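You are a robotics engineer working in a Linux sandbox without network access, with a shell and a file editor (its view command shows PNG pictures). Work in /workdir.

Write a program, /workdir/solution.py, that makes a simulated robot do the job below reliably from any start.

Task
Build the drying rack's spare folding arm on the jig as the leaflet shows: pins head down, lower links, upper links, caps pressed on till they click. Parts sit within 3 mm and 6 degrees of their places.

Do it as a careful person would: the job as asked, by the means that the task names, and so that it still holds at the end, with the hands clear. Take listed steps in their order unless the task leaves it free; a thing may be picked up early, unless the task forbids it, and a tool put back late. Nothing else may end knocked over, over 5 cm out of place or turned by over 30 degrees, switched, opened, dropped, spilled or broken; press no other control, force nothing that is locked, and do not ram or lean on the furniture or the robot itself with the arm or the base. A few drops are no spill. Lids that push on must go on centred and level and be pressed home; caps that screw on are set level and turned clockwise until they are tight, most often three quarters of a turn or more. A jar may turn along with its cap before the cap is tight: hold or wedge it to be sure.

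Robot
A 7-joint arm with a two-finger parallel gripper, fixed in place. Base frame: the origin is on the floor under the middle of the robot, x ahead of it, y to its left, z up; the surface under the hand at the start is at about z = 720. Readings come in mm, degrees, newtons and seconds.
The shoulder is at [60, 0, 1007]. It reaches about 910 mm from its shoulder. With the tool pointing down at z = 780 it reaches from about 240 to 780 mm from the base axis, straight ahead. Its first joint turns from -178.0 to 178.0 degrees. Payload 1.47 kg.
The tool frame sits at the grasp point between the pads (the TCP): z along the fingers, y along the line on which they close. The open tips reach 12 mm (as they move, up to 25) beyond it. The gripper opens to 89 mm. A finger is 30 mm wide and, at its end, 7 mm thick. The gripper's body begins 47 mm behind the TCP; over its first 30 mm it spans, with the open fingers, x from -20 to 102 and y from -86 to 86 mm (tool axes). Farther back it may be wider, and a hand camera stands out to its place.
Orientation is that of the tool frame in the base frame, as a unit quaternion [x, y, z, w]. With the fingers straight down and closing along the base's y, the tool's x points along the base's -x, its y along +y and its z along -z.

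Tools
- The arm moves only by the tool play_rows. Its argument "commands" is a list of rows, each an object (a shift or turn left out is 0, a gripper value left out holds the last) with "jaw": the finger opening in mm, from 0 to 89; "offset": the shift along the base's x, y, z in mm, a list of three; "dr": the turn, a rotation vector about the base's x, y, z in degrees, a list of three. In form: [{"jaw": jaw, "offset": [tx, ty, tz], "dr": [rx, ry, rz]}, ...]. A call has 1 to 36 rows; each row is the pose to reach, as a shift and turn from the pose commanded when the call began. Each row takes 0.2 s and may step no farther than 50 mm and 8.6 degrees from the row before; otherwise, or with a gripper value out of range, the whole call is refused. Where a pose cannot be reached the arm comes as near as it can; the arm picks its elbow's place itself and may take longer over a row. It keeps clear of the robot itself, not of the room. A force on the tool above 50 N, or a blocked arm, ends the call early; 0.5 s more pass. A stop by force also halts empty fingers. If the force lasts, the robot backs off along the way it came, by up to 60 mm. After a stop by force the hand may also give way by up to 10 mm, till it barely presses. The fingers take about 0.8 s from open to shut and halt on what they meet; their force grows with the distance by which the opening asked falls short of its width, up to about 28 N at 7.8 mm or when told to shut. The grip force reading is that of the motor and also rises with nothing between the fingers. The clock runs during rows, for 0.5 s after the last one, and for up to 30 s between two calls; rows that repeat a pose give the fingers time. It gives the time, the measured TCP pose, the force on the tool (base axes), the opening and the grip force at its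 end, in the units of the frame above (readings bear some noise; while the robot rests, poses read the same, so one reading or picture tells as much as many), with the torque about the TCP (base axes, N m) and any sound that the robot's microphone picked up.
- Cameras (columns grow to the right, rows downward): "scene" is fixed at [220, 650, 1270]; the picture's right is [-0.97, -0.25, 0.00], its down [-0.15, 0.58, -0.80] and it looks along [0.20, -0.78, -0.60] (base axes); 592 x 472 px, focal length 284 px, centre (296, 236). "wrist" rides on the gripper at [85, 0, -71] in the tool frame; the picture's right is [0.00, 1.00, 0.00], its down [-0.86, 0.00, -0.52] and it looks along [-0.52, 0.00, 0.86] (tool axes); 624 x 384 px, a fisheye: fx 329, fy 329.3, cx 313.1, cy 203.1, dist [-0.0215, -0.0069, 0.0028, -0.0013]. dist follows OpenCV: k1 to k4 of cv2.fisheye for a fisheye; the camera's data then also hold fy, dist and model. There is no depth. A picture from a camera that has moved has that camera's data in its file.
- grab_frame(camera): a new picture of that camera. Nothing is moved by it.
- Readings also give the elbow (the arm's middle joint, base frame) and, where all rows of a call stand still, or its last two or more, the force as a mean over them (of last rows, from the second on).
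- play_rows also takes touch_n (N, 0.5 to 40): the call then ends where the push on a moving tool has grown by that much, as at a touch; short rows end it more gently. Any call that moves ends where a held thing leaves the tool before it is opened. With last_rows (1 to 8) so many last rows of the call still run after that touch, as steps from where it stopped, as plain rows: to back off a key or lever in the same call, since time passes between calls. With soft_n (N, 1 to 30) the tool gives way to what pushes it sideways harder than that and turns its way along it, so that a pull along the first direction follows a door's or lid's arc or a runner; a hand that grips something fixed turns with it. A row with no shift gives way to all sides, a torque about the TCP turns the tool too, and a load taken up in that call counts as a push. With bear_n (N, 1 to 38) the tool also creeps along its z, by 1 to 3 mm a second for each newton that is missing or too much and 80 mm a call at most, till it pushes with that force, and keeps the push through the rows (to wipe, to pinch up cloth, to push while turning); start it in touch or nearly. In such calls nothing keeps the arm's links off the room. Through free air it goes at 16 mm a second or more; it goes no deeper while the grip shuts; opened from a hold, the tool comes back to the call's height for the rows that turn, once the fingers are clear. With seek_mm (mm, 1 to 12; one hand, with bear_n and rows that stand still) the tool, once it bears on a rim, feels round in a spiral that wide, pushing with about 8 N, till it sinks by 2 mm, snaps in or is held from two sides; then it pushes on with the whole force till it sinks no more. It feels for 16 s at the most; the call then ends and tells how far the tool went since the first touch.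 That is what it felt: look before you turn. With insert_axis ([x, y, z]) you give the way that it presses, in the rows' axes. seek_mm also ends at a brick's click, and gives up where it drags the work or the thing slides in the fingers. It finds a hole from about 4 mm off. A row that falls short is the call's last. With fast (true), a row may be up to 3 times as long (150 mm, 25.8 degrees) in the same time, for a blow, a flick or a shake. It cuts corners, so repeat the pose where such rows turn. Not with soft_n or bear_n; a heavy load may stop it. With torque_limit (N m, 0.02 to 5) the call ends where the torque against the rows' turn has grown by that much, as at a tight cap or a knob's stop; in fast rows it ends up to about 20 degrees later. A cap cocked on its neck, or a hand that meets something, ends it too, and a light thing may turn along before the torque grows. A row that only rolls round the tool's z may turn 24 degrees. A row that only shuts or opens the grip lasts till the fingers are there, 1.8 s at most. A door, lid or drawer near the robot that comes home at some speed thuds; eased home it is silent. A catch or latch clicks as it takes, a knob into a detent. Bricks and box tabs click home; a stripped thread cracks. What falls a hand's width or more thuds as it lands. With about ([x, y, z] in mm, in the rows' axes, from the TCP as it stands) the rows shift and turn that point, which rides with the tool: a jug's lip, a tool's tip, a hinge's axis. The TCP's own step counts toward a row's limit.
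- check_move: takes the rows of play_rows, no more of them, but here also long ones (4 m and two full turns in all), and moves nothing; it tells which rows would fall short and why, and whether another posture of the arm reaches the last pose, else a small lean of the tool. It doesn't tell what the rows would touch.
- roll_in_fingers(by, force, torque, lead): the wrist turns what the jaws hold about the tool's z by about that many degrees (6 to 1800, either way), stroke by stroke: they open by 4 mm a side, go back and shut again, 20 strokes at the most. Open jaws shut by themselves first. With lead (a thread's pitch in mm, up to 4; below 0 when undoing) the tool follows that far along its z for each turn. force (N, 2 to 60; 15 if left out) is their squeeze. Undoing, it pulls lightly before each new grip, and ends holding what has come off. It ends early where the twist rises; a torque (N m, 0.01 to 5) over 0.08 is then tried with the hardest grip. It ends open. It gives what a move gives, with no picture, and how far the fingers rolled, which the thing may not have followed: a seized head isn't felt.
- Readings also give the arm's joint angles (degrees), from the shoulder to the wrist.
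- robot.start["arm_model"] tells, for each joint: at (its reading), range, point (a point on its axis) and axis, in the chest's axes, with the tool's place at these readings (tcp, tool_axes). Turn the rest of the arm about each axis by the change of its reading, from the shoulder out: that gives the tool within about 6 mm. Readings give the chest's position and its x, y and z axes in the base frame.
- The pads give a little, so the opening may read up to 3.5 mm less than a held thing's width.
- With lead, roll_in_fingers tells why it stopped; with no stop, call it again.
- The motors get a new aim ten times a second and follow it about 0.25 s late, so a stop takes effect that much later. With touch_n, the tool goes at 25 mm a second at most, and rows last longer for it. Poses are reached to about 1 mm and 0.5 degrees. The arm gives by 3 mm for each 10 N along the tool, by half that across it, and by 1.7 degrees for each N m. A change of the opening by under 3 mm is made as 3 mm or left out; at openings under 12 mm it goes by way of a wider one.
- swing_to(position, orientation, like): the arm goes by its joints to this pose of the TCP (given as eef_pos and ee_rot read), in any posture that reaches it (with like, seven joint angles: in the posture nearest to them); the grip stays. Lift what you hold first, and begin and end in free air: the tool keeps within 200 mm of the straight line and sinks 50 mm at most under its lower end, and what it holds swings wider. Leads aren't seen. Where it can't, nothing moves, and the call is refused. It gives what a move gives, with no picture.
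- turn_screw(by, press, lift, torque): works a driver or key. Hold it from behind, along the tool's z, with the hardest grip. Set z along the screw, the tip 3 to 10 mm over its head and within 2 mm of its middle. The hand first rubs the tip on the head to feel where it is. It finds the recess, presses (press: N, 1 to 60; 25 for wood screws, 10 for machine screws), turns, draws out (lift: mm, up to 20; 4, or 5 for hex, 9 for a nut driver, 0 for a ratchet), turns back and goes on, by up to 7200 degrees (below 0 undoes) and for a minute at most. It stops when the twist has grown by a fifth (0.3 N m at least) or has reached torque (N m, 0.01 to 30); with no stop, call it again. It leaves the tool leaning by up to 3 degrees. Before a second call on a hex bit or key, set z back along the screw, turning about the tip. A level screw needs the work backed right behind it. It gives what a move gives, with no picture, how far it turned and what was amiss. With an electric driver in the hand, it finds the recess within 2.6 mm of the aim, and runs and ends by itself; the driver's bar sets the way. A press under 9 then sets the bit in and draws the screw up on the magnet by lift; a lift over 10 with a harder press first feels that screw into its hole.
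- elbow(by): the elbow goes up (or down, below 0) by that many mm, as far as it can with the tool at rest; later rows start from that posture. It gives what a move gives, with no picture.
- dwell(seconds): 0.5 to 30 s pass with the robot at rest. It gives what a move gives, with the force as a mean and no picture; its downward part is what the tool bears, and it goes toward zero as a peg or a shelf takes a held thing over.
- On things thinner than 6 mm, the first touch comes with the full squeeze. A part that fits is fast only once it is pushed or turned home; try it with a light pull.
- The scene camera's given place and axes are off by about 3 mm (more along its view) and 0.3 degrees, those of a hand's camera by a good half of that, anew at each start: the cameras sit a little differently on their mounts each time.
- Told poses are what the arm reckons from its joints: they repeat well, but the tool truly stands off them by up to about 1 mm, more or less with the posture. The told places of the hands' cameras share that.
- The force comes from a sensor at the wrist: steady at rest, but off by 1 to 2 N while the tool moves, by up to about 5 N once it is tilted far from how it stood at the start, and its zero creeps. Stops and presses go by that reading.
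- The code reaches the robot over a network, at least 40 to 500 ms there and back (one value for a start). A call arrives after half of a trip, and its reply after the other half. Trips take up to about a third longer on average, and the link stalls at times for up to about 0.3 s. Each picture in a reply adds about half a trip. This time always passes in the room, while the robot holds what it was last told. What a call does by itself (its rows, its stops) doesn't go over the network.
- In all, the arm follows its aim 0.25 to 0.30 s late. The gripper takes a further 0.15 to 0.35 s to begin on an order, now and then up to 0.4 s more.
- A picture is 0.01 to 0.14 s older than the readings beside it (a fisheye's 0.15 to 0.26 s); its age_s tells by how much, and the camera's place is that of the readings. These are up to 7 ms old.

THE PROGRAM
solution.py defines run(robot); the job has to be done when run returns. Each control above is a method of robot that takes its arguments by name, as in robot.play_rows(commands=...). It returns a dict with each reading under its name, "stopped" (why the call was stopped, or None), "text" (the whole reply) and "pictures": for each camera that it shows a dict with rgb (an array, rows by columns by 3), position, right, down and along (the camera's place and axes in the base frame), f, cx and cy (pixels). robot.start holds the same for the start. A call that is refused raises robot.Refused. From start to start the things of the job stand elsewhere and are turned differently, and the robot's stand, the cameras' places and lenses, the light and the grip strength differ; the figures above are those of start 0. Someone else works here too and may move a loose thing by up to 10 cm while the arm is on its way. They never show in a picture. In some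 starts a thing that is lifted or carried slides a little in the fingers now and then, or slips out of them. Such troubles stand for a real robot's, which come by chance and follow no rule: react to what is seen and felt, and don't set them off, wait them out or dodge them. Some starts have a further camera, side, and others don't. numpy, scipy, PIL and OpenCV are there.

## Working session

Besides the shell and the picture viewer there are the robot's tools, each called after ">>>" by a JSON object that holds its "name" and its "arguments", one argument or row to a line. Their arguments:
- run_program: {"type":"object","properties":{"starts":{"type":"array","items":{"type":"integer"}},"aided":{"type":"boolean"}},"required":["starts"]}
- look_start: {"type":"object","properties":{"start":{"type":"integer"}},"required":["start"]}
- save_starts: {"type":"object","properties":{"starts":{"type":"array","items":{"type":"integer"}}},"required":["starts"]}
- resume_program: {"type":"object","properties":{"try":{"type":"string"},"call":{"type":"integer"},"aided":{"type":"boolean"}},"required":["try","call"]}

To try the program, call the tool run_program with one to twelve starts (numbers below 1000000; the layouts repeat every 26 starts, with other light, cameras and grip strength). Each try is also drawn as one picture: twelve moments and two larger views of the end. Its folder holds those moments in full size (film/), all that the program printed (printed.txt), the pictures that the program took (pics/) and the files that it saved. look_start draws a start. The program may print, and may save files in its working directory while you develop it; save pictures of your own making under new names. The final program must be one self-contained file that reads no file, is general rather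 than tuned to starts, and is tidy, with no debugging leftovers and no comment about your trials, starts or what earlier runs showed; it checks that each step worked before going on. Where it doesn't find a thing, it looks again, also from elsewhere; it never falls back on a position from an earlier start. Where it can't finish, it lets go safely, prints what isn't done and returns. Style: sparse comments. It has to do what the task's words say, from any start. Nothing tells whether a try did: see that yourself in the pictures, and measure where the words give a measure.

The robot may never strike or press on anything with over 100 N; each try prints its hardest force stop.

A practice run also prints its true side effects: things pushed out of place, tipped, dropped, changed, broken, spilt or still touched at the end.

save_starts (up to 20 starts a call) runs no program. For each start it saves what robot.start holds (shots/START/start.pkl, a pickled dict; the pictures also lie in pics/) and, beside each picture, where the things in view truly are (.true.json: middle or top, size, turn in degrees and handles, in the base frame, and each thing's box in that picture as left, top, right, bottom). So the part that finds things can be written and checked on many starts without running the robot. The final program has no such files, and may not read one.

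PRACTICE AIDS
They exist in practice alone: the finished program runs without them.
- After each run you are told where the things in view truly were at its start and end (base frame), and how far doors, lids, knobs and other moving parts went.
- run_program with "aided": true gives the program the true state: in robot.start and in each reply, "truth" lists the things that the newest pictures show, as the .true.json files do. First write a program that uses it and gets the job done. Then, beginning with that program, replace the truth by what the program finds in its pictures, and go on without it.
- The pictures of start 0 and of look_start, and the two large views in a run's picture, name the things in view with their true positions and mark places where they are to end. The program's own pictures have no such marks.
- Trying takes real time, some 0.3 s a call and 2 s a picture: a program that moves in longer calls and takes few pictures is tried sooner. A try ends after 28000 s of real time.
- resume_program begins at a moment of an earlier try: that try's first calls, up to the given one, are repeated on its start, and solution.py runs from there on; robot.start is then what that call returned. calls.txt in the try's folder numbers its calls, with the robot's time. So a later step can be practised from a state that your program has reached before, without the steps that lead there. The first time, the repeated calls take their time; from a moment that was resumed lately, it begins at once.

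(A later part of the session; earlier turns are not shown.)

>>> {"name": "run_program", "arguments": {
  "starts": [208,209,210,211,212,213,214,215,216,217,218,219]
}}

```text
start 208: the program ran to its end; ended at 648 s after 343 calls; force stops 0; side effects: none; picture: runs/035_start208/film.png
truly, at the start (base frame, mm): pivot pin middle [477.0, 273.0, 742.0], turned 90.0 degrees; pivot pin middle [371.0, -247.0, 733.0], turned 127.0 degrees; pivot pin middle [529.0, -210.0, 742.0], turned 78.0 degrees; flat link middle [591.0, 312.0, 743.0], turned -95.0 degrees; flat link middle [578.0, -275.0, 743.0], turned -90.0 degrees; flat link middle [646.0, 307.0, 743.0], turned -95.0 degrees; flat link middle [633.0, -275.0, 743.0], turned -90.0 degrees; pin cap middle [447.0, 330.0, 727.0], turned -22.0 degrees; pin cap middle [555.0, 360.0, 736.0], turned 127.0 degrees; pin cap middle [527.0, -351.0, 736.0], turned -136.0 degrees; pin cap middle [463.0, -266.0, 736.0], turned 15.0 degrees; green parts board middle [572.0, 314.0, 730.0], turned -95.0 degrees; blue t-shirt middle [589.0, 613.0, 752.0], its own corners (two of the hem, then the upper outer ends) [[593.0, 534.0, 721.0], [585.0, 606.0, 721.0], [687.0, 662.0, 721.0], [512.0, 558.0, 721.0]], the middle of its top edge [611.0, 697.0, 725.0], 20% lying open
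truly, at the end (base frame, mm): flat link middle [538.0, -40.0, 754.0], turned -48.0 degrees; flat link middle [538.0, 80.0, 754.0], turned -47.0 degrees; flat link middle [539.0, -40.0, 759.0], turned -133.0 degrees; flat link middle [538.0, 80.0, 759.0], turned -132.0 degrees; pin cap middle [538.0, -40.0, 770.0], turned -22.0 degrees; pin cap middle [539.0, 80.0, 770.0], turned 97.0 degrees; pin cap middle [483.0, 20.0, 770.0], turned -115.0 degrees; pin cap middle [594.0, 20.0, 770.0], turned 44.0 degrees; link jig middle [538.0, 20.0, 736.0], turned -90.0 degrees; blue parts board middle [558.0, -275.0, 730.0], turned -90.0 degrees; green parts board middle [572.0, 314.0, 730.0], turned -95.0 degrees

start 209: the program ran to its end; ended at 957 s after 538 calls; force stops 0; side effects: none; picture: runs/035_start209/film.png
truly, at the start (base frame, mm): pivot pin middle [604.0, 141.0, 733.0], turned -179.0 degrees; pivot pin middle [446.0, 148.0, 733.0], turned -174.0 degrees; pivot pin middle [496.0, -414.0, 742.0], turned 20.0 degrees; pivot pin middle [445.0, -217.0, 733.0], turned -7.0 degrees; flat link middle [578.0, 265.0, 743.0], turned -90.0 degrees; flat link middle [578.0, -325.0, 743.0], turned -90.0 degrees; flat link middle [633.0, 265.0, 743.0], turned -90.0 degrees; flat link middle [633.0, -325.0, 743.0], turned -90.0 degrees; pin cap middle [445.0, 231.0, 727.0], turned 127.0 degrees; pin cap middle [483.0, 300.0, 736.0], turned -5.0 degrees; pin cap middle [430.0, -298.0, 727.0], turned -164.0 degrees; pin cap middle [388.0, -345.0, 727.0], turned 167.0 degrees; green parts board middle [558.0, 265.0, 730.0], turned -90.0 degrees; link jig middle [538.0, -30.0, 736.0], turned -90.0 degrees
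truly, at the end (base frame, mm): flat link middle [538.0, -90.0, 754.0], turned -48.0 degrees; flat link middle [539.0, 30.0, 754.0], turned -48.0 degrees; flat link middle [538.0, -90.0, 759.0], turned -133.0 degrees; flat link middle [538.0, 30.0, 759.0], turned -132.0 degrees; pin cap middle [484.0, -30.0, 770.0], turned 126.0 degrees; pin cap middle [538.0, 30.0, 770.0], turned -34.0 degrees; pin cap middle [539.0, -90.0, 770.0], turned 111.0 degrees; pin cap middle [593.0, -30.0, 770.0], turned -156.0 degrees; link jig middle [538.0, -30.0, 736.0], turned -90.0 degrees; green parts board middle [558.0, 265.0, 730.0], turned -90.0 degrees; blue parts board middle [558.0, -325.0, 730.0], turned -90.0 degrees

start 210: the program ran to its end; ended at 1372 s after 702 calls; force stops 0; side effects: none; picture: runs/035_start210/film.png
truly, at the start (base frame, mm): pivot pin middle [542.0, 219.0, 742.0], turned -82.0 degrees; pivot pin middle [537.0, 128.0, 742.0], turned -108.0 degrees; pivot pin middle [465.0, -389.0, 742.0], turned 99.0 degrees; pivot pin middle [684.0, -381.0, 726.0], turned -90.0 degrees; flat link middle [581.0, 222.0, 743.0], turned -89.0 degrees; flat link middle [572.0, -382.0, 743.0], turned -91.0 degrees; flat link middle [636.0, 222.0, 743.0], turned -89.0 degrees; flat link middle [627.0, -383.0, 743.0], turned -91.0 degrees; pin cap middle [658.0, 86.0, 727.0], turned -73.0 degrees; pin cap middle [437.0, 151.0, 727.0], turned 8.0 degrees; pin cap middle [412.0, -367.0, 727.0], turned 6.0 degrees; pin cap middle [489.0, -424.0, 736.0], turned -176.0 degrees; blue parts board middle [552.0, -382.0, 730.0], turned -91.0 degrees; link jig middle [538.0, -80.0, 736.0], turned -90.0 degrees
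truly, at the end (base frame, mm): flat link middle [538.0, -140.0, 754.0], turned -48.0 degrees; flat link middle [539.0, -20.0, 754.0], turned -48.0 degrees; flat link middle [538.0, -140.0, 759.0], turned -132.0 degrees; flat link middle [538.0, -20.0, 759.0], turned -132.0 degrees; pin cap middle [483.0, -80.0, 770.0], turned 148.0 degrees; pin cap middle [539.0, -140.0, 770.0], turned -59.0 degrees; pin cap middle [594.0, -80.0, 770.0], turned 45.0 degrees; pin cap middle [538.0, -20.0, 770.0], turned -136.0 degrees; link jig middle [538.0, -80.0, 736.0], turned -90.0 degrees; blue parts board middle [552.0, -382.0, 730.0], turned -91.0 degrees; green parts board middle [561.0, 221.0, 730.0], turned -89.0 degrees

start 211: the program ran to its end; ended at 650 s after 345 calls; force stops 0; side effects: none; picture: runs/035_start211/film.png
truly, at the start (base frame, mm): pivot pin middle [556.0, 437.0, 742.0], turned -121.0 degrees; pivot pin middle [446.0, 243.0, 733.0], turned 100.0 degrees; pivot pin middle [307.0, -248.0, 733.0], turned -91.0 degrees; pivot pin middle [538.0, -402.0, 733.0], turned -46.0 degrees; flat link middle [600.0, 324.0, 743.0], turned -100.0 degrees; flat link middle [578.0, -275.0, 743.0], turned -90.0 degrees; flat link middle [655.0, 314.0, 743.0], turned -100.0 degrees; flat link middle [633.0, -275.0, 743.0], turned -90.0 degrees; pin cap middle [450.0, 366.0, 727.0], turned -170.0 degrees; pin cap middle [524.0, 249.0, 736.0], turned 64.0 degrees; pin cap middle [446.0, -260.0, 727.0], turned -99.0 degrees; pin cap middle [532.0, -256.0, 736.0], turned 78.0 degrees; blue parts board middle [558.0, -275.0, 730.0], turned -90.0 degrees; link jig middle [538.0, 20.0, 736.0], turned -90.0 degrees
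truly, at the end (base frame, mm): flat link middle [538.0, -40.0, 754.0], turned -48.0 degrees; flat link middle [538.0, 80.0, 754.0], turned -48.0 degrees; flat link middle [538.0, -40.0, 759.0], turned -132.0 degrees; flat link middle [538.0, 80.0, 759.0], turned -133.0 degrees; pin cap middle [538.0, -40.0, 770.0], turned -13.0 degrees; pin cap middle [538.0, 80.0, 770.0], turned 34.0 degrees; pin cap middle [483.0, 20.0, 770.0], turned -100.0 degrees; pin cap middle [593.0, 20.0, 770.0], turned 109.0 degrees; link jig middle [538.0, 20.0, 736.0], turned -90.0 degrees; blue parts board middle [558.0, -275.0, 730.0], turned -90.0 degrees; green parts board middle [581.0, 327.0, 730.0], turned -100.0 degrees

start 212: the program ran to its end; ended at 970 s after 453 calls; force stops 0; side effects: none; picture: runs/035_start212/film.png
truly, at the start (base frame, mm): pivot pin middle [460.0, 322.0, 742.0], turned -51.0 degrees; pivot pin middle [528.0, 462.0, 726.0], turned 0.0 degrees; pivot pin middle [544.0, -242.0, 742.0], turned -149.0 degrees; pivot pin middle [672.0, -316.0, 733.0], turned 59.0 degrees; flat link middle [578.0, 315.0, 743.0], turned -90.0 degrees; flat link middle [578.0, -275.0, 743.0], turned -90.0 degrees; flat link middle [633.0, 315.0, 743.0], turned -90.0 degrees; flat link middle [633.0, -275.0, 743.0], turned -90.0 degrees; pin cap middle [656.0, 166.0, 727.0], turned -24.0 degrees; pin cap middle [444.0, 414.0, 727.0], turned 24.0 degrees; pin cap middle [380.0, -324.0, 727.0], turned 38.0 degrees; pin cap middle [390.0, -237.0, 727.0], turned 69.0 degrees; link jig middle [538.0, 20.0, 736.0], turned -90.0 degrees; green parts board middle [558.0, 315.0, 730.0], turned -90.0 degrees
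truly, at the end (base frame, mm): flat link middle [539.0, -40.0, 754.0], turned -47.0 degrees; flat link middle [538.0, 80.0, 754.0], turned -47.0 degrees; flat link middle [538.0, -40.0, 759.0], turned -133.0 degrees; flat link middle [539.0, 80.0, 759.0], turned -133.0 degrees; pin cap middle [593.0, 20.0, 770.0], turned 68.0 degrees; pin cap middle [484.0, 20.0, 770.0], turned 24.0 degrees; pin cap middle [538.0, -40.0, 770.0], turned 76.0 degrees; pin cap middle [539.0, 80.0, 770.0], turned -21.0 degrees; link jig middle [538.0, 20.0, 736.0], turned -90.0 degrees; blue parts board middle [558.0, -275.0, 730.0], turned -90.0 degrees; green parts board middle [558.0, 315.0, 730.0], turned -90.0 degrees

start 213: the program ran to its end; ended at 706 s after 419 calls; force stops 0; side effects: none; picture: runs/035_start213/film.png
truly, at the start (base frame, mm): pivot pin middle [557.0, 292.0, 742.0], turned 63.0 degrees; pivot pin middle [495.0, 170.0, 733.0], turned 39.0 degrees; pivot pin middle [566.0, -402.0, 742.0], turned 32.0 degrees; pivot pin middle [653.0, -217.0, 742.0], turned -5.0 degrees; flat link middle [628.0, 265.0, 743.0], turned -90.0 degrees; flat link middle [628.0, -329.0, 743.0], turned -90.0 degrees; flat link middle [683.0, 265.0, 743.0], turned -90.0 degrees; flat link middle [683.0, -329.0, 743.0], turned -90.0 degrees; pin cap middle [518.0, 245.0, 736.0], turned 153.0 degrees; pin cap middle [521.0, 348.0, 736.0], turned 139.0 degrees; pin cap middle [419.0, -330.0, 727.0], turned 87.0 degrees; pin cap middle [515.0, -318.0, 736.0], turned 124.0 degrees; green parts board middle [608.0, 265.0, 730.0], turned -90.0 degrees
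truly, at the end (base frame, mm): flat link middle [589.0, -90.0, 754.0], turned -47.0 degrees; flat link middle [589.0, 30.0, 754.0], turned -48.0 degrees; flat link middle [589.0, -90.0, 759.0], turned -132.0 degrees; flat link middle [588.0, 30.0, 759.0], turned -133.0 degrees; pin cap middle [589.0, 30.0, 770.0], turned 118.0 degrees; pin cap middle [533.0, -30.0, 770.0], turned 87.0 degrees; pin cap middle [589.0, -90.0, 770.0], turned -5.0 degrees; pin cap middle [643.0, -30.0, 770.0], turned 156.0 degrees; link jig middle [588.0, -30.0, 736.0], turned -90.0 degrees; green parts board middle [608.0, 265.0, 730.0], turned -90.0 degrees; blue parts board middle [608.0, -329.0, 730.0], turned -90.0 degrees

start 214: the program ran to its end; ended at 1018 s after 540 calls; force stops 0; side effects: none; picture: runs/035_start214/film.png
truly, at the start (base frame, mm): pivot pin middle [509.0, 227.0, 742.0], turned 0.0 degrees; pivot pin middle [547.0, 297.0, 742.0], turned -96.0 degrees; pivot pin middle [589.0, -518.0, 726.0], turned -15.0 degrees; pivot pin middle [623.0, -252.0, 733.0], turned 164.0 degrees; flat link middle [628.0, 215.0, 743.0], turned -90.0 degrees; flat link middle [628.0, -375.0, 743.0], turned -90.0 degrees; flat link middle [683.0, 215.0, 743.0], turned -90.0 degrees; flat link middle [683.0, -375.0, 743.0], turned -90.0 degrees; pin cap middle [578.0, 257.0, 736.0], turned 61.0 degrees; pin cap middle [587.0, 343.0, 727.0], turned 112.0 degrees; pin cap middle [404.0, -408.0, 727.0], turned 135.0 degrees; pin cap middle [495.0, -377.0, 727.0], turned -145.0 degrees; green parts board middle [608.0, 215.0, 730.0], turned -90.0 degrees
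truly, at the end (base frame, mm): flat link middle [589.0, -20.0, 759.0], turned -133.0 degrees; flat link middle [589.0, -20.0, 754.0], turned -47.0 degrees; flat link middle [588.0, -140.0, 754.0], turned -47.0 degrees; flat link middle [589.0, -140.0, 759.0], turned -132.0 degrees; pin cap middle [644.0, -80.0, 770.0], turned 41.0 degrees; pin cap middle [534.0, -80.0, 770.0], turned -157.0 degrees; pin cap middle [589.0, -20.0, 770.0], turned 61.0 degrees; pin cap middle [588.0, -140.0, 770.0], turned -150.0 degrees; link jig middle [588.0, -80.0, 736.0], turned -90.0 degrees; blue parts board middle [608.0, -375.0, 730.0], turned -90.0 degrees; green parts board middle [608.0, 215.0, 730.0], turned -90.0 degrees

start 215: the program ran to its end; ended at 655 s after 376 calls; force stops 0; side effects: none; picture: runs/035_start215/film.png
truly, at the start (base frame, mm): pivot pin middle [513.0, 401.0, 726.0], turned 3.0 degrees; pivot pin middle [445.0, 366.0, 733.0], turned -82.0 degrees; pivot pin middle [373.0, -356.0, 733.0], turned -175.0 degrees; pivot pin middle [447.0, -239.0, 733.0], turned -15.0 degrees; flat link middle [593.0, 257.0, 743.0], turned -88.0 degrees; flat link middle [578.0, -325.0, 743.0], turned -90.0 degrees; flat link middle [648.0, 259.0, 743.0], turned -88.0 degrees; flat link middle [633.0, -325.0, 743.0], turned -90.0 degrees; pin cap middle [536.0, 165.0, 736.0], turned -119.0 degrees; pin cap middle [519.0, -297.0, 736.0], turned -35.0 degrees; pin cap middle [445.0, -347.0, 727.0], turned -134.0 degrees; blue t-shirt middle [589.0, 563.0, 752.0], its own corners (two of the hem, then the upper outer ends) [[593.0, 484.0, 721.0], [585.0, 556.0, 721.0], [687.0, 612.0, 721.0], [512.0, 508.0, 721.0]], the middle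 of its top edge [611.0, 647.0, 725.0], 20% lying open; green parts board middle [573.0, 256.0, 730.0], turned -88.0 degrees
truly, at the end (base frame, mm): flat link middle [539.0, -90.0, 754.0], turned -47.0 degrees; flat link middle [538.0, 30.0, 754.0], turned -47.0 degrees; flat link middle [539.0, -90.0, 759.0], turned -132.0 degrees; flat link middle [539.0, 30.0, 759.0], turned -132.0 degrees; pin cap middle [538.0, 30.0, 770.0], turned -139.0 degrees; pin cap middle [538.0, -90.0, 770.0], turned 134.0 degrees; pin cap middle [593.0, -30.0, 770.0], turned -6.0 degrees; pin cap middle [484.0, -30.0, 770.0], turned -134.0 degrees; link jig middle [538.0, -30.0, 736.0], turned -90.0 degrees; green parts board middle [573.0, 256.0, 730.0], turned -88.0 degrees; blue parts board middle [558.0, -325.0, 730.0], turned -90.0 degrees

start 216: the program ran to its end; ended at 672 s after 405 calls; force stops 0; side effects: none; picture: runs/035_start216/film.png
truly, at the start (base frame, mm): pivot pin middle [436.0, 343.0, 726.0], turned 88.0 degrees; pivot pin middle [476.0, -363.0, 726.0], turned 18.0 degrees; pivot pin middle [524.0, -350.0, 733.0], turned -96.0 degrees; flat link middle [578.0, 365.0, 743.0], turned -90.0 degrees; flat link middle [578.0, -225.0, 743.0], turned -90.0 degrees; flat link middle [633.0, 365.0, 743.0], turned -90.0 degrees; flat link middle [633.0, -225.0, 743.0], turned -90.0 degrees; pin cap middle [485.0, 410.0, 736.0], turned -22.0 degrees; pin cap middle [446.0, 393.0, 727.0], turned -122.0 degrees; pin cap middle [462.0, -204.0, 736.0], turned -57.0 degrees; pin cap middle [494.0, -266.0, 736.0], turned 144.0 degrees; green parts board middle [558.0, 365.0, 730.0], turned -90.0 degrees; link jig middle [538.0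, 70.0, 736.0], turned -90.0 degrees
truly, at the end (base frame, mm): flat link middle [538.0, 10.0, 754.0], turned -48.0 degrees; flat link middle [539.0, 130.0, 754.0], turned -48.0 degrees; flat link middle [538.0, 10.0, 759.0], turned -133.0 degrees; flat link middle [538.0, 130.0, 759.0], turned -133.0 degrees; pin cap middle [538.0, 10.0, 770.0], turned -64.0 degrees; pin cap middle [483.0, 70.0, 770.0], turned -120.0 degrees; pin cap middle [594.0, 70.0, 770.0], turned -30.0 degrees; pin cap middle [539.0, 130.0, 770.0], turned 173.0 degrees; link jig middle [538.0, 70.0, 736.0], turned -90.0 degrees; green parts board middle [558.0, 365.0, 730.0], turned -90.0 degrees; blue parts board middle [558.0, -225.0, 730.0], turned -90.0 degrees

start 217: the program ran to its end; ended at 655 s after 387 calls; force stops 0; side effects: none; picture: runs/035_start217/film.png
truly, at the start (base frame, mm): pivot pin middle [667.0, 192.0, 733.0], turned -125.0 degrees; pivot pin middle [466.0, 253.0, 742.0], turned 101.0 degrees; pivot pin middle [444.0, -285.0, 733.0], turned 40.0 degrees; pivot pin middle [672.0, -325.0, 733.0], turned 83.0 degrees; flat link middle [572.0, 329.0, 743.0], turned -84.0 degrees; flat link middle [578.0, -275.0, 743.0], turned -90.0 degrees; flat link middle [627.0, 335.0, 743.0], turned -84.0 degrees; flat link middle [633.0, -275.0, 743.0], turned -90.0 degrees; pin cap middle [476.0, 218.0, 736.0], turned -98.0 degrees; pin cap middle [534.0, 251.0, 736.0], turned 60.0 degrees; pin cap middle [503.0, -303.0, 736.0], turned -90.0 degrees; pin cap middle [470.0, -418.0, 727.0], turned -9.0 degrees; blue parts board middle [558.0, -275.0, 730.0], turned -90.0 degrees; link jig middle [538.0, 20.0, 736.0], turned -90.0 degrees
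truly, at the end (base frame, mm): flat link middle [538.0, -40.0, 754.0], turned -47.0 degrees; flat link middle [539.0, 80.0, 754.0], turned -48.0 degrees; flat link middle [538.0, -40.0, 759.0], turned -133.0 degrees; flat link middle [539.0, 80.0, 759.0], turned -133.0 degrees; pin cap middle [594.0, 20.0, 770.0], turned -118.0 degrees; pin cap middle [539.0, 80.0, 770.0], turned 30.0 degrees; pin cap middle [538.0, -40.0, 770.0], turned -60.0 degrees; pin cap middle [483.0, 20.0, 770.0], turned 77.0 degrees; link jig middle [538.0, 20.0, 736.0], turned -90.0 degrees; blue parts board middle [558.0, -275.0, 730.0], turned -90.0 degrees; green parts board middle [552.0, 327.0, 730.0], turned -84.0 degrees

start 218: the program ran to its end; ended at 889 s after 499 calls; force stops 0; side effects: none; picture: runs/035_start218/film.png
truly, at the start (base frame, mm): pivot pin middle [475.0, 335.0, 726.0], turned 42.0 degrees; pivot pin middle [665.0, 233.0, 726.0], turned -47.0 degrees; pivot pin middle [583.0, -210.0, 742.0], turned -153.0 degrees; pivot pin middle [738.0, -212.0, 726.0], turned -94.0 degrees; flat link middle [618.0, 365.0, 743.0], turned -91.0 degrees; flat link middle [628.0, -225.0, 743.0], turned -90.0 degrees; flat link middle [673.0, 365.0, 743.0], turned -91.0 degrees; flat link middle [683.0, -225.0, 743.0], turned -90.0 degrees; pin cap middle [567.0, 358.0, 736.0], turned 74.0 degrees; pin cap middle [723.0, 262.0, 727.0], turned 98.0 degrees; pin cap middle [542.0, -192.0, 736.0], turned -95.0 degrees; pin cap middle [587.0, -337.0, 736.0], turned -169.0 degrees; blue parts board middle [608.0, -225.0, 730.0], turned -90.0 degrees; link jig middle [588.0, 70.0, 736.0], turned -90.0 degrees
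truly, at the end (base frame, mm): flat link middle [588.0, 10.0, 754.0], turned -47.0 degrees; flat link middle [587.0, 130.0, 754.0], turned -47.0 degrees; flat link middle [588.0, 10.0, 759.0], turned -132.0 degrees; flat link middle [587.0, 130.0, 759.0], turned -132.0 degrees; pin cap middle [587.0, 130.0, 770.0], turned 48.0 degrees; pin cap middle [532.0, 69.0, 770.0], turned -82.0 degrees; pin cap middle [642.0, 70.0, 770.0], turned -75.0 degrees; pin cap middle [588.0, 10.0, 770.0], turned -139.0 degrees; link jig middle [587.0, 70.0, 736.0], turned -90.0 degrees; green parts board middle [598.0, 365.0, 730.0], turned -91.0 degrees; blue parts board middle [608.0, -225.0, 730.0], turned -90.0 degrees

start 219: the program ran to its end; ended at 595 s after 364 calls; force stops 0; side effects: none; picture: runs/035_start219/film.png
truly, at the start (base frame, mm): pivot pin middle [446.0, 276.0, 733.0], turned -158.0 degrees; pivot pin middle [667.0, 195.0, 733.0], turned -62.0 degrees; pivot pin middle [334.0, -330.0, 733.0], turned -72.0 degrees; pivot pin middle [668.0, -203.0, 733.0], turned 110.0 degrees; flat link middle [578.0, 265.0, 743.0], turned -90.0 degrees; flat link middle [569.0, -346.0, 743.0], turned -88.0 degrees; flat link middle [633.0, 265.0, 743.0], turned -90.0 degrees; flat link middle [624.0, -344.0, 743.0], turned -88.0 degrees; pin cap middle [461.0, 224.0, 736.0], turned 106.0 degrees; pin cap middle [673.0, 250.0, 727.0], turned 162.0 degrees; pin cap middle [534.0, -399.0, 736.0], turned -154.0 degrees; pin cap middle [491.0, -412.0, 736.0], turned -32.0 degrees; blue parts board middle [549.0, -346.0, 730.0], turned -88.0 degrees; link jig middle [538.0, -30.0, 736.0], turned -90.0 degrees
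truly, at the end (base frame, mm): flat link middle [538.0, 30.0, 754.0], turned -47.0 degrees; flat link middle [538.0, -90.0, 759.0], turned -133.0 degrees; flat link middle [538.0, -90.0, 754.0], turned -48.0 degrees; flat link middle [538.0, 30.0, 759.0], turned -132.0 degrees; pin cap middle [593.0, -30.0, 770.0], turned 76.0 degrees; pin cap middle [483.0, -30.0, 770.0], turned -22.0 degrees; pin cap middle [539.0, -90.0, 770.0], turned -134.0 degrees; pin cap middle [538.0, 30.0, 770.0], turned -12.0 degrees; link jig middle [538.0, -30.0, 736.0], turned -90.0 degrees; green parts board middle [558.0, 265.0, 730.0], turned -90.0 degrees; blue parts board middle [549.0, -346.0, 730.0], turned -88.0 degrees
```

>>> {"name": "run_program", "arguments": {
  "starts": [220,221,222,223,224,225,226]
}}

```text
start 220: the program ran to its end; ended at 1121 s after 635 calls; force stops 0; side effects: none; picture: runs/036_start220/film.png
truly, at the start (base frame, mm): pivot pin middle [476.0, 239.0, 742.0], turned 94.0 degrees; pivot pin middle [534.0, 328.0, 742.0], turned 137.0 degrees; pivot pin middle [416.0, -234.0, 733.0], turned 8.0 degrees; pivot pin middle [638.0, -150.0, 726.0], turned 126.0 degrees; flat link middle [603.0, 322.0, 743.0], turned -97.0 degrees; flat link middle [579.0, -289.0, 743.0], turned -96.0 degrees; flat link middle [658.0, 316.0, 743.0], turned -97.0 degrees; flat link middle [633.0, -294.0, 743.0], turned -96.0 degrees; pin cap middle [481.0, 302.0, 736.0], turned -84.0 degrees; pin cap middle [445.0, 357.0, 727.0], turned 26.0 degrees; pin cap middle [478.0, -381.0, 736.0], turned -45.0 degrees; pin cap middle [384.0, -297.0, 727.0], turned 166.0 degrees; link jig middle [538.0, 20.0, 736.0], turned -90.0 degrees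; green parts board middle [583.0, 325.0, 730.0], turned -97.0 degrees
truly, at the end (base frame, mm): flat link middle [538.0, -40.0, 754.0], turned -48.0 degrees; flat link middle [539.0, 80.0, 754.0], turned -48.0 degrees; flat link middle [538.0, -40.0, 759.0], turned -133.0 degrees; flat link middle [539.0, 80.0, 759.0], turned -133.0 degrees; pin cap middle [593.0, 20.0, 770.0], turned -113.0 degrees; pin cap middle [539.0, 80.0, 770.0], turned -15.0 degrees; pin cap middle [483.0, 20.0, 770.0], turned -113.0 degrees; pin cap middle [538.0, -40.0, 770.0], turned 73.0 degrees; link jig middle [538.0, 20.0, 736.0], turned -90.0 degrees; blue parts board middle [559.0, -287.0, 730.0], turned -96.0 degrees; green parts board middle [583.0, 325.0, 730.0], turned -97.0 degrees

start 221: the program ran to its end; ended at 735 s after 396 calls; force stops 0; side effects: none; picture: runs/036_start221/film.png
truly, at the start (base frame, mm): pivot pin middle [458.0, 281.0, 726.0], turned 89.0 degrees; pivot pin middle [558.0, 246.0, 742.0], turned -37.0 degrees; pivot pin middle [511.0, -290.0, 742.0], turned 38.0 degrees; pivot pin middle [541.0, -171.0, 742.0], turned -62.0 degrees; flat link middle [602.0, 315.0, 743.0], turned -95.0 degrees; flat link middle [578.0, -275.0, 743.0], turned -90.0 degrees; flat link middle [657.0, 311.0, 743.0], turned -95.0 degrees; flat link middle [633.0, -275.0, 743.0], turned -90.0 degrees; pin cap middle [520.0, 477.0, 727.0], turned 101.0 degrees; pin cap middle [505.0, 221.0, 736.0], turned -177.0 degrees; pin cap middle [409.0, -359.0, 727.0], turned 14.0 degrees; pin cap middle [519.0, -349.0, 736.0], turned -47.0 degrees; link jig middle [538.0, 20.0, 736.0], turned -90.0 degrees; green parts board middle [583.0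, 317.0, 730.0], turned -95.0 degrees
truly, at the end (base frame, mm): flat link middle [538.0, -40.0, 754.0], turned -48.0 degrees; flat link middle [538.0, 80.0, 754.0], turned -47.0 degrees; flat link middle [539.0, -40.0, 759.0], turned -133.0 degrees; flat link middle [538.0, 80.0, 759.0], turned -132.0 degrees; pin cap middle [539.0, -40.0, 770.0], turned -69.0 degrees; pin cap middle [593.0, 20.0, 770.0], turned 162.0 degrees; pin cap middle [483.0, 20.0, 770.0], turned 54.0 degrees; pin cap middle [538.0, 80.0, 770.0], turned -20.0 degrees; link jig middle [538.0, 20.0, 736.0], turned -90.0 degrees; blue parts board middle [558.0, -275.0, 730.0], turned -90.0 degrees; green parts board middle [583.0, 317.0, 730.0], turned -95.0 degrees

start 222: the program ran to its end; ended at 791 s after 451 calls; force stops 0; side effects: none; picture: runs/036_start222/film.png
truly, at the start (base frame, mm): pivot pin middle [505.0, 212.0, 742.0], turned -150.0 degrees; pivot pin middle [482.0, 413.0, 742.0], turned -96.0 degrees; pivot pin middle [365.0, -267.0, 733.0], turned 132.0 degrees; pivot pin middle [671.0, -275.0, 733.0], turned 123.0 degrees; flat link middle [583.0, 305.0, 743.0], turned -89.0 degrees; flat link middle [578.0, -275.0, 743.0], turned -90.0 degrees; flat link middle [638.0, 305.0, 743.0], turned -89.0 degrees; flat link middle [633.0, -275.0, 743.0], turned -90.0 degrees; pin cap middle [621.0, 444.0, 727.0], turned -174.0 degrees; pin cap middle [523.0, 449.0, 727.0], turned -114.0 degrees; pin cap middle [408.0, -238.0, 727.0], turned 98.0 degrees; pin cap middle [365.0, -317.0, 727.0], turned -10.0 degrees; green parts board middle [563.0, 305.0, 730.0], turned -89.0 degrees
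truly, at the end (base frame, mm): flat link middle [538.0, -40.0, 754.0], turned -48.0 degrees; flat link middle [538.0, 80.0, 759.0], turned -132.0 degrees; flat link middle [538.0, -40.0, 759.0], turned -133.0 degrees; flat link middle [538.0, 80.0, 754.0], turned -47.0 degrees; pin cap middle [538.0, -40.0, 770.0], turned -79.0 degrees; pin cap middle [484.0, 20.0, 770.0], turned 110.0 degrees; pin cap middle [593.0, 20.0, 770.0], turned 12.0 degrees; pin cap middle [538.0, 80.0, 770.0], turned -103.0 degrees; link jig middle [538.0, 20.0, 736.0], turned -90.0 degrees; green parts board middle [563.0, 305.0, 730.0], turned -89.0 degrees; blue parts board middle [558.0, -275.0, 730.0], turned -90.0 degrees

start 223: the program ran to its end; ended at 1065 s after 510 calls; force stops 0; side effects: none; picture: runs/036_start223/film.png
truly, at the start (base frame, mm): pivot pin middle [450.0, 191.0, 733.0], turned -35.0 degrees; pivot pin middle [497.0, -439.0, 742.0], turned 143.0 degrees; pivot pin middle [610.0, -254.0, 733.0], turned -88.0 degrees; flat link middle [578.0, 215.0, 743.0], turned -90.0 degrees; flat link middle [570.0, -399.0, 743.0], turned -86.0 degrees; flat link middle [633.0, 215.0, 743.0], turned -90.0 degrees; flat link middle [625.0, -395.0, 743.0], turned -86.0 degrees; pin cap middle [570.0, 89.0, 729.0], turned 173.0 degrees; pin cap middle [452.0, 344.0, 727.0], turned 0.0 degrees; pin cap middle [453.0, -404.0, 736.0], turned -152.0 degrees; pin cap middle [527.0, -381.0, 736.0], turned 102.0 degrees; green parts board middle [558.0, 215.0, 730.0], turned -90.0 degrees; blue t-shirt middle [589.0, 513.0, 752.0], its own corners (two of the hem, then the upper outer ends) [[593.0, 434.0, 721.0], [585.0, 506.0, 721.0], [687.0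, 562.0, 721.0], [512.0, 458.0, 721.0]], the middle of its top edge [611.0, 597.0, 725.0], 20% lying open
truly, at the end (base frame, mm): flat link middle [538.0, -140.0, 754.0], turned -48.0 degrees; flat link middle [538.0, -20.0, 754.0], turned -48.0 degrees; flat link middle [539.0, -140.0, 759.0], turned -132.0 degrees; flat link middle [538.0, -20.0, 759.0], turned -132.0 degrees; pin cap middle [484.0, -80.0, 770.0], turned -145.0 degrees; pin cap middle [538.0, -140.0, 770.0], turned 29.0 degrees; pin cap middle [538.0, -20.0, 770.0], turned -113.0 degrees; pin cap middle [593.0, -80.0, 770.0], turned 102.0 degrees; link jig middle [538.0, -80.0, 736.0], turned -90.0 degrees; green parts board middle [558.0, 215.0, 730.0], turned -90.0 degrees; blue parts board middle [550.0, -403.0, 730.0], turned -86.0 degrees

start 224: the program ran to its end; ended at 751 s after 401 calls; force stops 0; side effects: none; picture: runs/036_start224/film.png
truly, at the start (base frame, mm): pivot pin middle [521.0, 249.0, 742.0], turned -135.0 degrees; pivot pin middle [585.0, 394.0, 742.0], turned -6.0 degrees; pivot pin middle [503.0, -429.0, 742.0], turned 124.0 degrees; pivot pin middle [569.0, -230.0, 742.0], turned 88.0 degrees; flat link middle [627.0, 294.0, 743.0], turned -85.0 degrees; flat link middle [610.0, -337.0, 743.0], turned -88.0 degrees; flat link middle [682.0, 300.0, 743.0], turned -85.0 degrees; flat link middle [665.0, -335.0, 743.0], turned -88.0 degrees; pin cap middle [517.0, 393.0, 736.0], turned 21.0 degrees; pin cap middle [589.0, 168.0, 729.0], turned 0.0 degrees; pin cap middle [571.0, -307.0, 736.0], turned 118.0 degrees; pin cap middle [541.0, -367.0, 736.0], turned 30.0 degrees; blue parts board middle [590.0, -338.0, 730.0],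 turned -88.0 degrees; link jig middle [588.0, -30.0, 736.0], turned -90.0 degrees
truly, at the end (base frame, mm): flat link middle [588.0, -90.0, 754.0], turned -48.0 degrees; flat link middle [588.0, 30.0, 754.0], turned -47.0 degrees; flat link middle [588.0, -90.0, 759.0], turned -133.0 degrees; flat link middle [588.0, 30.0, 759.0], turned -132.0 degrees; pin cap middle [589.0, -90.0, 770.0], turned -22.0 degrees; pin cap middle [533.0, -30.0, 770.0], turned 111.0 degrees; pin cap middle [643.0, -30.0, 770.0], turned 109.0 degrees; pin cap middle [589.0, 30.0, 770.0], turned 60.0 degrees; link jig middle [588.0, -30.0, 736.0], turned -90.0 degrees; blue parts board middle [590.0, -338.0, 730.0], turned -88.0 degrees; green parts board middle [607.0, 293.0, 730.0], turned -85.0 degrees

start 225: the program ran to its end; ended at 770 s after 397 calls; force stops 0; side effects: none; picture: runs/036_start225/film.png
truly, at the start (base frame, mm): pivot pin middle [569.0, 284.0, 742.0], turned -7.0 degrees; pivot pin middle [721.0, 139.0, 733.0], turned 2.0 degrees; pivot pin middle [394.0, -309.0, 733.0], turned -55.0 degrees; pivot pin middle [524.0, -232.0, 742.0], turned -64.0 degrees; flat link middle [628.0, 265.0, 743.0], turned -90.0 degrees; flat link middle [625.0, -317.0, 743.0], turned -93.0 degrees; flat link middle [683.0, 265.0, 743.0], turned -90.0 degrees; flat link middle [680.0, -319.0, 743.0], turned -93.0 degrees; pin cap middle [636.0, 408.0, 727.0], turned -110.0 degrees; pin cap middle [494.0, 199.0, 727.0], turned 27.0 degrees; pin cap middle [586.0, -371.0, 736.0], turned -21.0 degrees; pin cap middle [517.0, -402.0, 736.0], turned 5.0 degrees; green parts board middle [608.0, 265.0, 730.0], turned -90.0 degrees; blue t-shirt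 middle [639.0, 563.0, 752.0], its own corners (two of the hem, then the upper outer ends) [[643.0, 484.0, 721.0], [635.0, 556.0, 721.0], [737.0, 612.0, 721.0], [562.0, 508.0, 721.0]], the middle of its top edge [661.0, 647.0, 725.0], 20% lying open
truly, at the end (base frame, mm): flat link middle [588.0, -90.0, 754.0], turned -48.0 degrees; flat link middle [588.0, 30.0, 754.0], turned -47.0 degrees; flat link middle [588.0, -90.0, 759.0], turned -133.0 degrees; flat link middle [588.0, 30.0, 759.0], turned -132.0 degrees; pin cap middle [534.0, -30.0, 770.0], turned 114.0 degrees; pin cap middle [588.0, 30.0, 770.0], turned 27.0 degrees; pin cap middle [589.0, -90.0, 770.0], turned -2.0 degrees; pin cap middle [643.0, -30.0, 770.0], turned 46.0 degrees; link jig middle [588.0, -30.0, 736.0], turned -90.0 degrees; blue parts board middle [605.0, -316.0, 730.0], turned -93.0 degrees; green parts board middle [608.0, 265.0, 730.0], turned -90.0 degrees

start 226: the program ran to its end; ended at 758 s after 439 calls; force stops 0; side effects: none; picture: runs/036_start226/film.png
truly, at the start (base frame, mm): pivot pin middle [703.0, 165.0, 733.0], turned 120.0 degrees; pivot pin middle [607.0, 304.0, 742.0], turned 121.0 degrees; pivot pin middle [561.0, -269.0, 742.0], turned -117.0 degrees; pivot pin middle [611.0, -142.0, 733.0], turned 167.0 degrees; flat link middle [644.0, 342.0, 743.0], turned -92.0 degrees; flat link middle [628.0, -275.0, 743.0], turned -90.0 degrees; flat link middle [699.0, 340.0, 743.0], turned -92.0 degrees; flat link middle [683.0, -275.0, 743.0], turned -90.0 degrees; pin cap middle [496.0, 345.0, 727.0], turned -138.0 degrees; pin cap middle [529.0, 200.0, 727.0], turned 22.0 degrees; pin cap middle [413.0, -242.0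, 727.0], turned -136.0 degrees; pin cap middle [482.0, -240.0, 727.0], turned 38.0 degrees; link jig middle [588.0, 20.0, 736.0], turned -90.0 degrees; green parts board middle [624.0, 342.0, 730.0], turned -92.0 degrees
truly, at the end (base frame, mm): flat link middle [588.0, -40.0, 754.0], turned -48.0 degrees; flat link middle [588.0, 80.0, 754.0], turned -47.0 degrees; flat link middle [588.0, -40.0, 759.0], turned -133.0 degrees; flat link middle [588.0, 80.0, 759.0], turned -132.0 degrees; pin cap middle [589.0, -40.0, 770.0], turned -148.0 degrees; pin cap middle [533.0, 20.0, 770.0], turned -21.0 degrees; pin cap middle [588.0, 80.0, 770.0], turned -106.0 degrees; pin cap middle [644.0, 20.0, 770.0], turned 50.0 degrees; link jig middle [588.0, 20.0, 736.0], turned -90.0 degrees; blue parts board middle [608.0, -275.0, 730.0], turned -90.0 degrees; green parts board middle [624.0, 342.0, 730.0], turned -92.0 degrees
```

>>> {"name": "run_program", "arguments": {
  "starts": [227,228,229,230,231,232,233]
}}

```text
start 227: the program ran to its end; ended at 672 s after 374 calls; force stops 0; side effects: none; picture: runs/037_start227/film.png
truly, at the start (base frame, mm): pivot pin middle [588.0, 260.0, 742.0], turned 31.0 degrees; pivot pin middle [518.0, 211.0, 742.0], turned 161.0 degrees; pivot pin middle [566.0, -434.0, 742.0], turned 150.0 degrees; pivot pin middle [565.0, -236.0, 742.0], turned 83.0 degrees; flat link middle [628.0, 265.0, 743.0], turned -90.0 degrees; flat link middle [628.0, -325.0, 743.0], turned -90.0 degrees; flat link middle [683.0, 265.0, 743.0], turned -90.0 degrees; flat link middle [683.0, -325.0, 743.0], turned -90.0 degrees; pin cap middle [522.0, 392.0, 727.0], turned -79.0 degrees; pin cap middle [456.0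, 310.0, 729.0], turned -98.0 degrees; pin cap middle [404.0, -290.0, 727.0], turned -100.0 degrees; pin cap middle [471.0, -301.0, 727.0], turned 117.0 degrees; green parts board middle [608.0, 265.0, 730.0], turned -90.0 degrees; link jig middle [588.0, -30.0, 736.0], turned -90.0 degrees; blue t-shirt middle [639.0, 563.0, 752.0], its own corners (two of the hem, then the upper outer ends) [[643.0, 484.0, 721.0], [635.0, 556.0, 721.0], [737.0, 612.0, 721.0], [562.0, 508.0, 721.0]], the middle of its top edge [661.0, 647.0, 725.0], 20% lying open; folding arm leaflet middle [877.0, 367.0, 853.0], turned -86.0 degrees
truly, at the end (base frame, mm): flat link middle [589.0, -90.0, 759.0], turned -133.0 degrees; flat link middle [589.0, -90.0, 754.0], turned -47.0 degrees; flat link middle [588.0, 30.0, 754.0], turned -47.0 degrees; flat link middle [588.0, 30.0, 759.0], turned -132.0 degrees; pin cap middle [534.0, -30.0, 770.0], turned 12.0 degrees; pin cap middle [589.0, -90.0, 770.0], turned -113.0 degrees; pin cap middle [588.0, 30.0, 770.0], turned -61.0 degrees; pin cap middle [643.0, -30.0, 770.0], turned 151.0 degrees; link jig middle [588.0, -30.0, 736.0], turned -90.0 degrees; green parts board middle [608.0, 265.0, 730.0], turned -90.0 degrees; blue parts board middle [608.0, -325.0, 730.0], turned -90.0 degrees

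start 228: the program ran to its end; ended at 679 s after 365 calls; force stops 0; side effects: none; picture: runs/037_start228/film.png
truly, at the start (base frame, mm): pivot pin middle [493.0, 344.0, 733.0], turned -114.0 degrees; pivot pin middle [585.0, 255.0, 742.0], turned -15.0 degrees; pivot pin middle [528.0, -396.0, 733.0], turned 117.0 degrees; pivot pin middle [570.0, -170.0, 742.0], turned -165.0 degrees; flat link middle [628.0, 315.0, 743.0], turned -90.0 degrees; flat link middle [621.0, -268.0, 743.0], turned -89.0 degrees; flat link middle [683.0, 315.0, 743.0], turned -90.0 degrees; flat link middle [676.0, -268.0, 743.0], turned -89.0 degrees; pin cap middle [581.0, 444.0, 727.0], turned -57.0 degrees; pin cap middle [510.0, 282.0, 736.0], turned 173.0 degrees; pin cap middle [487.0, -350.0, 729.0], turned -78.0 degrees; pin cap middle [413.0, -300.0, 727.0], turned 29.0 degrees; link jig middle [588.0, 20.0, 736.0], turned -90.0 degrees; blue parts board middle [601.0, -269.0, 730.0], turned -89.0 degrees
truly, at the end (base frame, mm): flat link middle [589.0, 80.0, 754.0], turned -48.0 degrees; flat link middle [589.0, 80.0, 759.0], turned -133.0 degrees; flat link middle [588.0, -40.0, 754.0], turned -48.0 degrees; flat link middle [588.0, -40.0, 759.0], turned -133.0 degrees; pin cap middle [589.0, -41.0, 771.0], turned 29.0 degrees; pin cap middle [643.0, 20.0, 770.0], turned 143.0 degrees; pin cap middle [533.0, 20.0, 770.0], turned 45.0 degrees; pin cap middle [588.0, 80.0, 770.0], turned -62.0 degrees; link jig middle [588.0, 20.0, 736.0], turned -90.0 degrees; blue parts board middle [601.0, -269.0, 730.0], turned -89.0 degrees; green parts board middle [608.0, 315.0, 730.0], turned -90.0 degrees

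start 229: the program ran to its end; ended at 840 s after 472 calls; force stops 0; side effects: none; picture: runs/037_start229/film.png
truly, at the start (base frame, mm): pivot pin middle [636.0, 135.0, 726.0], turned -133.0 degrees; pivot pin middle [642.0, 402.0, 726.0], turned 4.0 degrees; pivot pin middle [574.0, -317.0, 742.0], turned 150.0 degrees; pivot pin middle [528.0, -244.0, 742.0], turned 21.0 degrees; flat link middle [628.0, 265.0, 743.0], turned -90.0 degrees; flat link middle [628.0, -325.0, 743.0], turned -90.0 degrees; flat link middle [683.0, 265.0, 743.0], turned -90.0 degrees; flat link middle [683.0, -325.0, 743.0], turned -90.0 degrees; pin cap middle [726.0, 232.0, 729.0], turned -105.0 degrees; pin cap middle [518.0, 392.0, 727.0], turned 166.0 degrees; pin cap middle [452.0, -323.0, 727.0], turned 69.0 degrees; pin cap middle [454.0, -394.0, 727.0], turned 51.0 degrees; link jig middle [588.0, -30.0, 736.0], turned -90.0 degrees; green parts board middle [608.0, 265.0, 730.0], turned -90.0 degrees
truly, at the end (base frame, mm): flat link middle [588.0, -90.0, 754.0], turned -48.0 degrees; flat link middle [588.0, 30.0, 754.0], turned -48.0 degrees; flat link middle [589.0, -90.0, 759.0], turned -132.0 degrees; flat link middle [588.0, 30.0, 759.0], turned -132.0 degrees; pin cap middle [588.0, -90.0, 770.0], turned 107.0 degrees; pin cap middle [533.0, -30.0, 770.0], turned -114.0 degrees; pin cap middle [588.0, 30.0, 770.0], turned -30.0 degrees; pin cap middle [644.0, -30.0, 770.0], turned 91.0 degrees; link jig middle [588.0, -30.0, 736.0], turned -90.0 degrees; blue parts board middle [608.0, -325.0, 730.0], turned -90.0 degrees; green parts board middle [608.0, 265.0, 730.0], turned -90.0 degrees

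start 230: the program ran to its end; ended at 845 s after 439 calls; force stops 0; side effects: none; picture: runs/037_start230/film.png
truly, at the start (base frame, mm): pivot pin middle [587.0, 256.0, 742.0], turned 133.0 degrees; pivot pin middle [477.0, 205.0, 726.0], turned 140.0 degrees; pivot pin middle [371.0, -356.0, 733.0], turned -134.0 degrees; pivot pin middle [557.0, -245.0, 726.0], turned -166.0 degrees; flat link middle [628.0, 215.0, 743.0], turned -90.0 degrees; flat link middle [628.0, -375.0, 743.0], turned -90.0 degrees; flat link middle [683.0, 215.0, 743.0], turned -90.0 degrees; flat link middle [683.0, -375.0, 743.0], turned -90.0 degrees; pin cap middle [550.0, 222.0, 736.0], turned -90.0 degrees; pin cap middle [519.0, -443.0, 736.0], turned 70.0 degrees; pin cap middle [564.0, -409.0, 736.0], turned -23.0 degrees; link jig middle [588.0, -80.0, 736.0], turned -90.0 degrees; green parts board middle [608.0, 215.0, 730.0], turned -90.0 degrees; blue parts board middle [608.0, -375.0, 730.0], turned -90.0 degrees
truly, at the end (base frame, mm): flat link middle [589.0, -140.0, 754.0], turned -47.0 degrees; flat link middle [589.0, -20.0, 754.0], turned -48.0 degrees; flat link middle [588.0, -20.0, 759.0], turned -132.0 degrees; flat link middle [589.0, -140.0, 759.0], turned -133.0 degrees; pin cap middle [588.0, -20.0, 770.0], turned -111.0 degrees; pin cap middle [534.0, -80.0, 770.0], turned 2.0 degrees; pin cap middle [588.0, -140.0, 770.0], turned 111.0 degrees; pin cap middle [643.0, -80.0, 770.0], turned 19.0 degrees; link jig middle [588.0, -80.0, 736.0], turned -90.0 degrees; green parts board middle [608.0, 215.0, 730.0], turned -90.0 degrees; blue parts board middle [608.0, -375.0, 730.0], turned -90.0 degrees

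start 231: the program ran to its end; ended at 1031 s after 521 calls; force stops 0; side effects: none; picture: runs/037_start231/film.png
truly, at the start (base frame, mm): pivot pin middle [483.0, 218.0, 742.0], turned -46.0 degrees; pivot pin middle [649.0, 178.0, 726.0], turned -17.0 degrees; pivot pin middle [465.0, -262.0, 742.0], turned -122.0 degrees; pivot pin middle [566.0, -412.0, 726.0], turned 159.0 degrees; flat link middle [578.0, 315.0, 743.0], turned -90.0 degrees; flat link middle [578.0, -270.0, 743.0], turned -94.0 degrees; flat link middle [633.0, 315.0, 743.0], turned -90.0 degrees; flat link middle [633.0, -274.0, 743.0], turned -94.0 degrees; pin cap middle [470.0, 444.0, 727.0], turned 167.0 degrees; pin cap middle [493.0, 369.0, 736.0], turned 21.0 degrees; pin cap middle [530.0, -332.0, 736.0], turned -18.0 degrees; pin cap middle [399.0, -300.0, 727.0], turned 148.0 degrees; link jig middle [538.0, 20.0, 736.0], turned -90.0 degrees; green parts board middle [558.0, 315.0, 730.0], turned -90.0 degrees
truly, at the end (base frame, mm): flat link middle [538.0, 80.0, 754.0], turned -47.0 degrees; flat link middle [538.0, 80.0, 759.0], turned -132.0 degrees; flat link middle [538.0, -40.0, 754.0], turned -48.0 degrees; flat link middle [538.0, -40.0, 759.0], turned -133.0 degrees; pin cap middle [483.0, 20.0, 770.0], turned -114.0 degrees; pin cap middle [538.0, 80.0, 770.0], turned -18.0 degrees; pin cap middle [593.0, 20.0, 770.0], turned -10.0 degrees; pin cap middle [538.0, -40.0, 770.0], turned -172.0 degrees; link jig middle [538.0, 20.0, 736.0], turned -90.0 degrees; blue parts board middle [558.0, -268.0, 730.0], turned -94.0 degrees; green parts board middle [558.0, 315.0, 730.0], turned -90.0 degrees

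start 232: the program ran to its end; ended at 644 s after 384 calls; force stops 0; side effects: none; picture: runs/037_start232/film.png
truly, at the start (base frame, mm): pivot pin middle [475.0, 439.0, 733.0], turned 8.0 degrees; pivot pin middle [445.0, 205.0, 733.0], turned 154.0 degrees; pivot pin middle [505.0, -260.0, 742.0], turned 134.0 degrees; pivot pin middle [689.0, -361.0, 726.0], turned 41.0 degrees; flat link middle [578.0, 315.0, 743.0], turned -90.0 degrees; flat link middle [578.0, -275.0, 743.0], turned -90.0 degrees; flat link middle [633.0, 315.0, 743.0], turned -90.0 degrees; flat link middle [633.0, -275.0, 743.0], turned -90.0 degrees; pin cap middle [542.0, 299.0, 736.0], turned 155.0 degrees; pin cap middle [484.0, 283.0, 736.0], turned 45.0 degrees; pin cap middle [440.0, -387.0, 727.0], turned 101.0 degrees; pin cap middle [464.0, -245.0, 736.0], turned 55.0 degrees; link jig middle [538.0, 20.0, 736.0], turned -90.0 degrees; green parts board middle [558.0, 315.0, 730.0], turned -90.0 degrees; blue parts board middle [558.0, -275.0, 730.0], turned -90.0 degrees
truly, at the end (base frame, mm): flat link middle [539.0, -40.0, 754.0], turned -47.0 degrees; flat link middle [539.0, 80.0, 754.0], turned -48.0 degrees; flat link middle [538.0, -40.0, 759.0], turned -133.0 degrees; flat link middle [538.0, 80.0, 759.0], turned -133.0 degrees; pin cap middle [538.0, -40.0, 770.0], turned 125.0 degrees; pin cap middle [539.0, 80.0, 770.0], turned 23.0 degrees; pin cap middle [484.0, 20.0, 770.0], turned 102.0 degrees; pin cap middle [594.0, 20.0, 771.0], turned 85.0 degrees; link jig middle [538.0, 20.0, 736.0], turned -90.0 degrees; blue parts board middle [558.0, -275.0, 730.0], turned -90.0 degrees; green parts board middle [558.0, 315.0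, 730.0], turned -90.0 degrees

start 233: the program ran to its end; ended at 1169 s after 676 calls; force stops 0; side effects: none; picture: runs/037_start233/film.png
truly, at the start (base frame, mm): pivot pin middle [556.0, 214.0, 742.0], turned 12.0 degrees; pivot pin middle [548.0, 319.0, 742.0], turned 169.0 degrees; pivot pin middle [475.0, -242.0, 742.0], turned 75.0 degrees; pivot pin middle [429.0, -148.0, 726.0], turned -155.0 degrees; flat link middle [582.0, 332.0, 743.0], turned -81.0 degrees; flat link middle [578.0, -275.0, 743.0], turned -90.0 degrees; flat link middle [637.0, 340.0, 743.0], turned -81.0 degrees; flat link middle [633.0, -275.0, 743.0], turned -90.0 degrees; pin cap middle [451.0, 419.0, 736.0], turned -122.0 degrees; pin cap middle [483.0, 260.0, 736.0], turned -134.0 degrees; pin cap middle [366.0, -270.0, 727.0], turned -28.0 degrees; pin cap middle [501.0, -404.0, 729.0], turned -148.0 degrees; link jig middle [538.0, 20.0, 736.0], turned -90.0 degrees; blue parts board middle [558.0, -275.0, 730.0], turned -90.0 degrees; green parts board middle [563.0, 329.0, 730.0], turned -81.0 degrees
truly, at the end (base frame, mm): flat link middle [539.0, -40.0, 754.0], turned -47.0 degrees; flat link middle [539.0, 80.0, 754.0], turned -48.0 degrees; flat link middle [539.0, -40.0, 759.0], turned -133.0 degrees; flat link middle [538.0, 80.0, 759.0], turned -132.0 degrees; pin cap middle [539.0, 80.0, 770.0], turned -157.0 degrees; pin cap middle [594.0, 20.0, 770.0], turned -156.0 degrees; pin cap middle [484.0, 20.0, 770.0], turned 114.0 degrees; pin cap middle [539.0, -40.0, 770.0], turned -69.0 degrees; link jig middle [538.0, 20.0, 736.0], turned -90.0 degrees; blue parts board middle [558.0, -275.0, 730.0], turned -90.0 degrees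; green parts board middle [563.0, 329.0, 730.0], turned -81.0 degrees
```

```bash
cd /workdir; md5sum solution.py; ls runs/035_start210 runs/035_start210/film; ls runs/035_start210/pics | head -4; ls runs/035_start210/pics | wc -l; cut -d' ' -f4- runs/035_start210/calls.txt | sort | uniq -c; head -c 600 runs/035_start210/pics/$(ls runs/035_start210/pics | grep json | sed -n 20p)
```

```text
8e30c8ae0270fc3f68b82166934d282c  solution.py
runs/035_start210:
calls.txt
film
film.png
pics
printed.txt
solution.py

runs/035_start210/film:
00_0s.png
01_36s.png
02_86s.png
03_147s.png
04_212s.png
05_319s.png
06_451s.png
07_628s.png
08_838s.png
09_1033s.png
10_1208s.png
11_1372s.png
000_scene.json
000_scene.png
000_side.json
000_side.png
252
    123 grab_frame
    449 play_rows
    130 swing_to
{"position": [677.6, -81.0, 895.1], "right": [0.0015, -1.0, 0.0037], "down": [-0.8569, 0.0007, 0.5154], "along": [-0.5154, -0.0039, -0.8569], "f": 329.0, "cx": 313.1, "cy": 203.1, "fy": 329.3, "dist": [-0.0215, -0.0069, 0.0028, -0.0013], "model": "fisheye", "age_s": 0.216}
```

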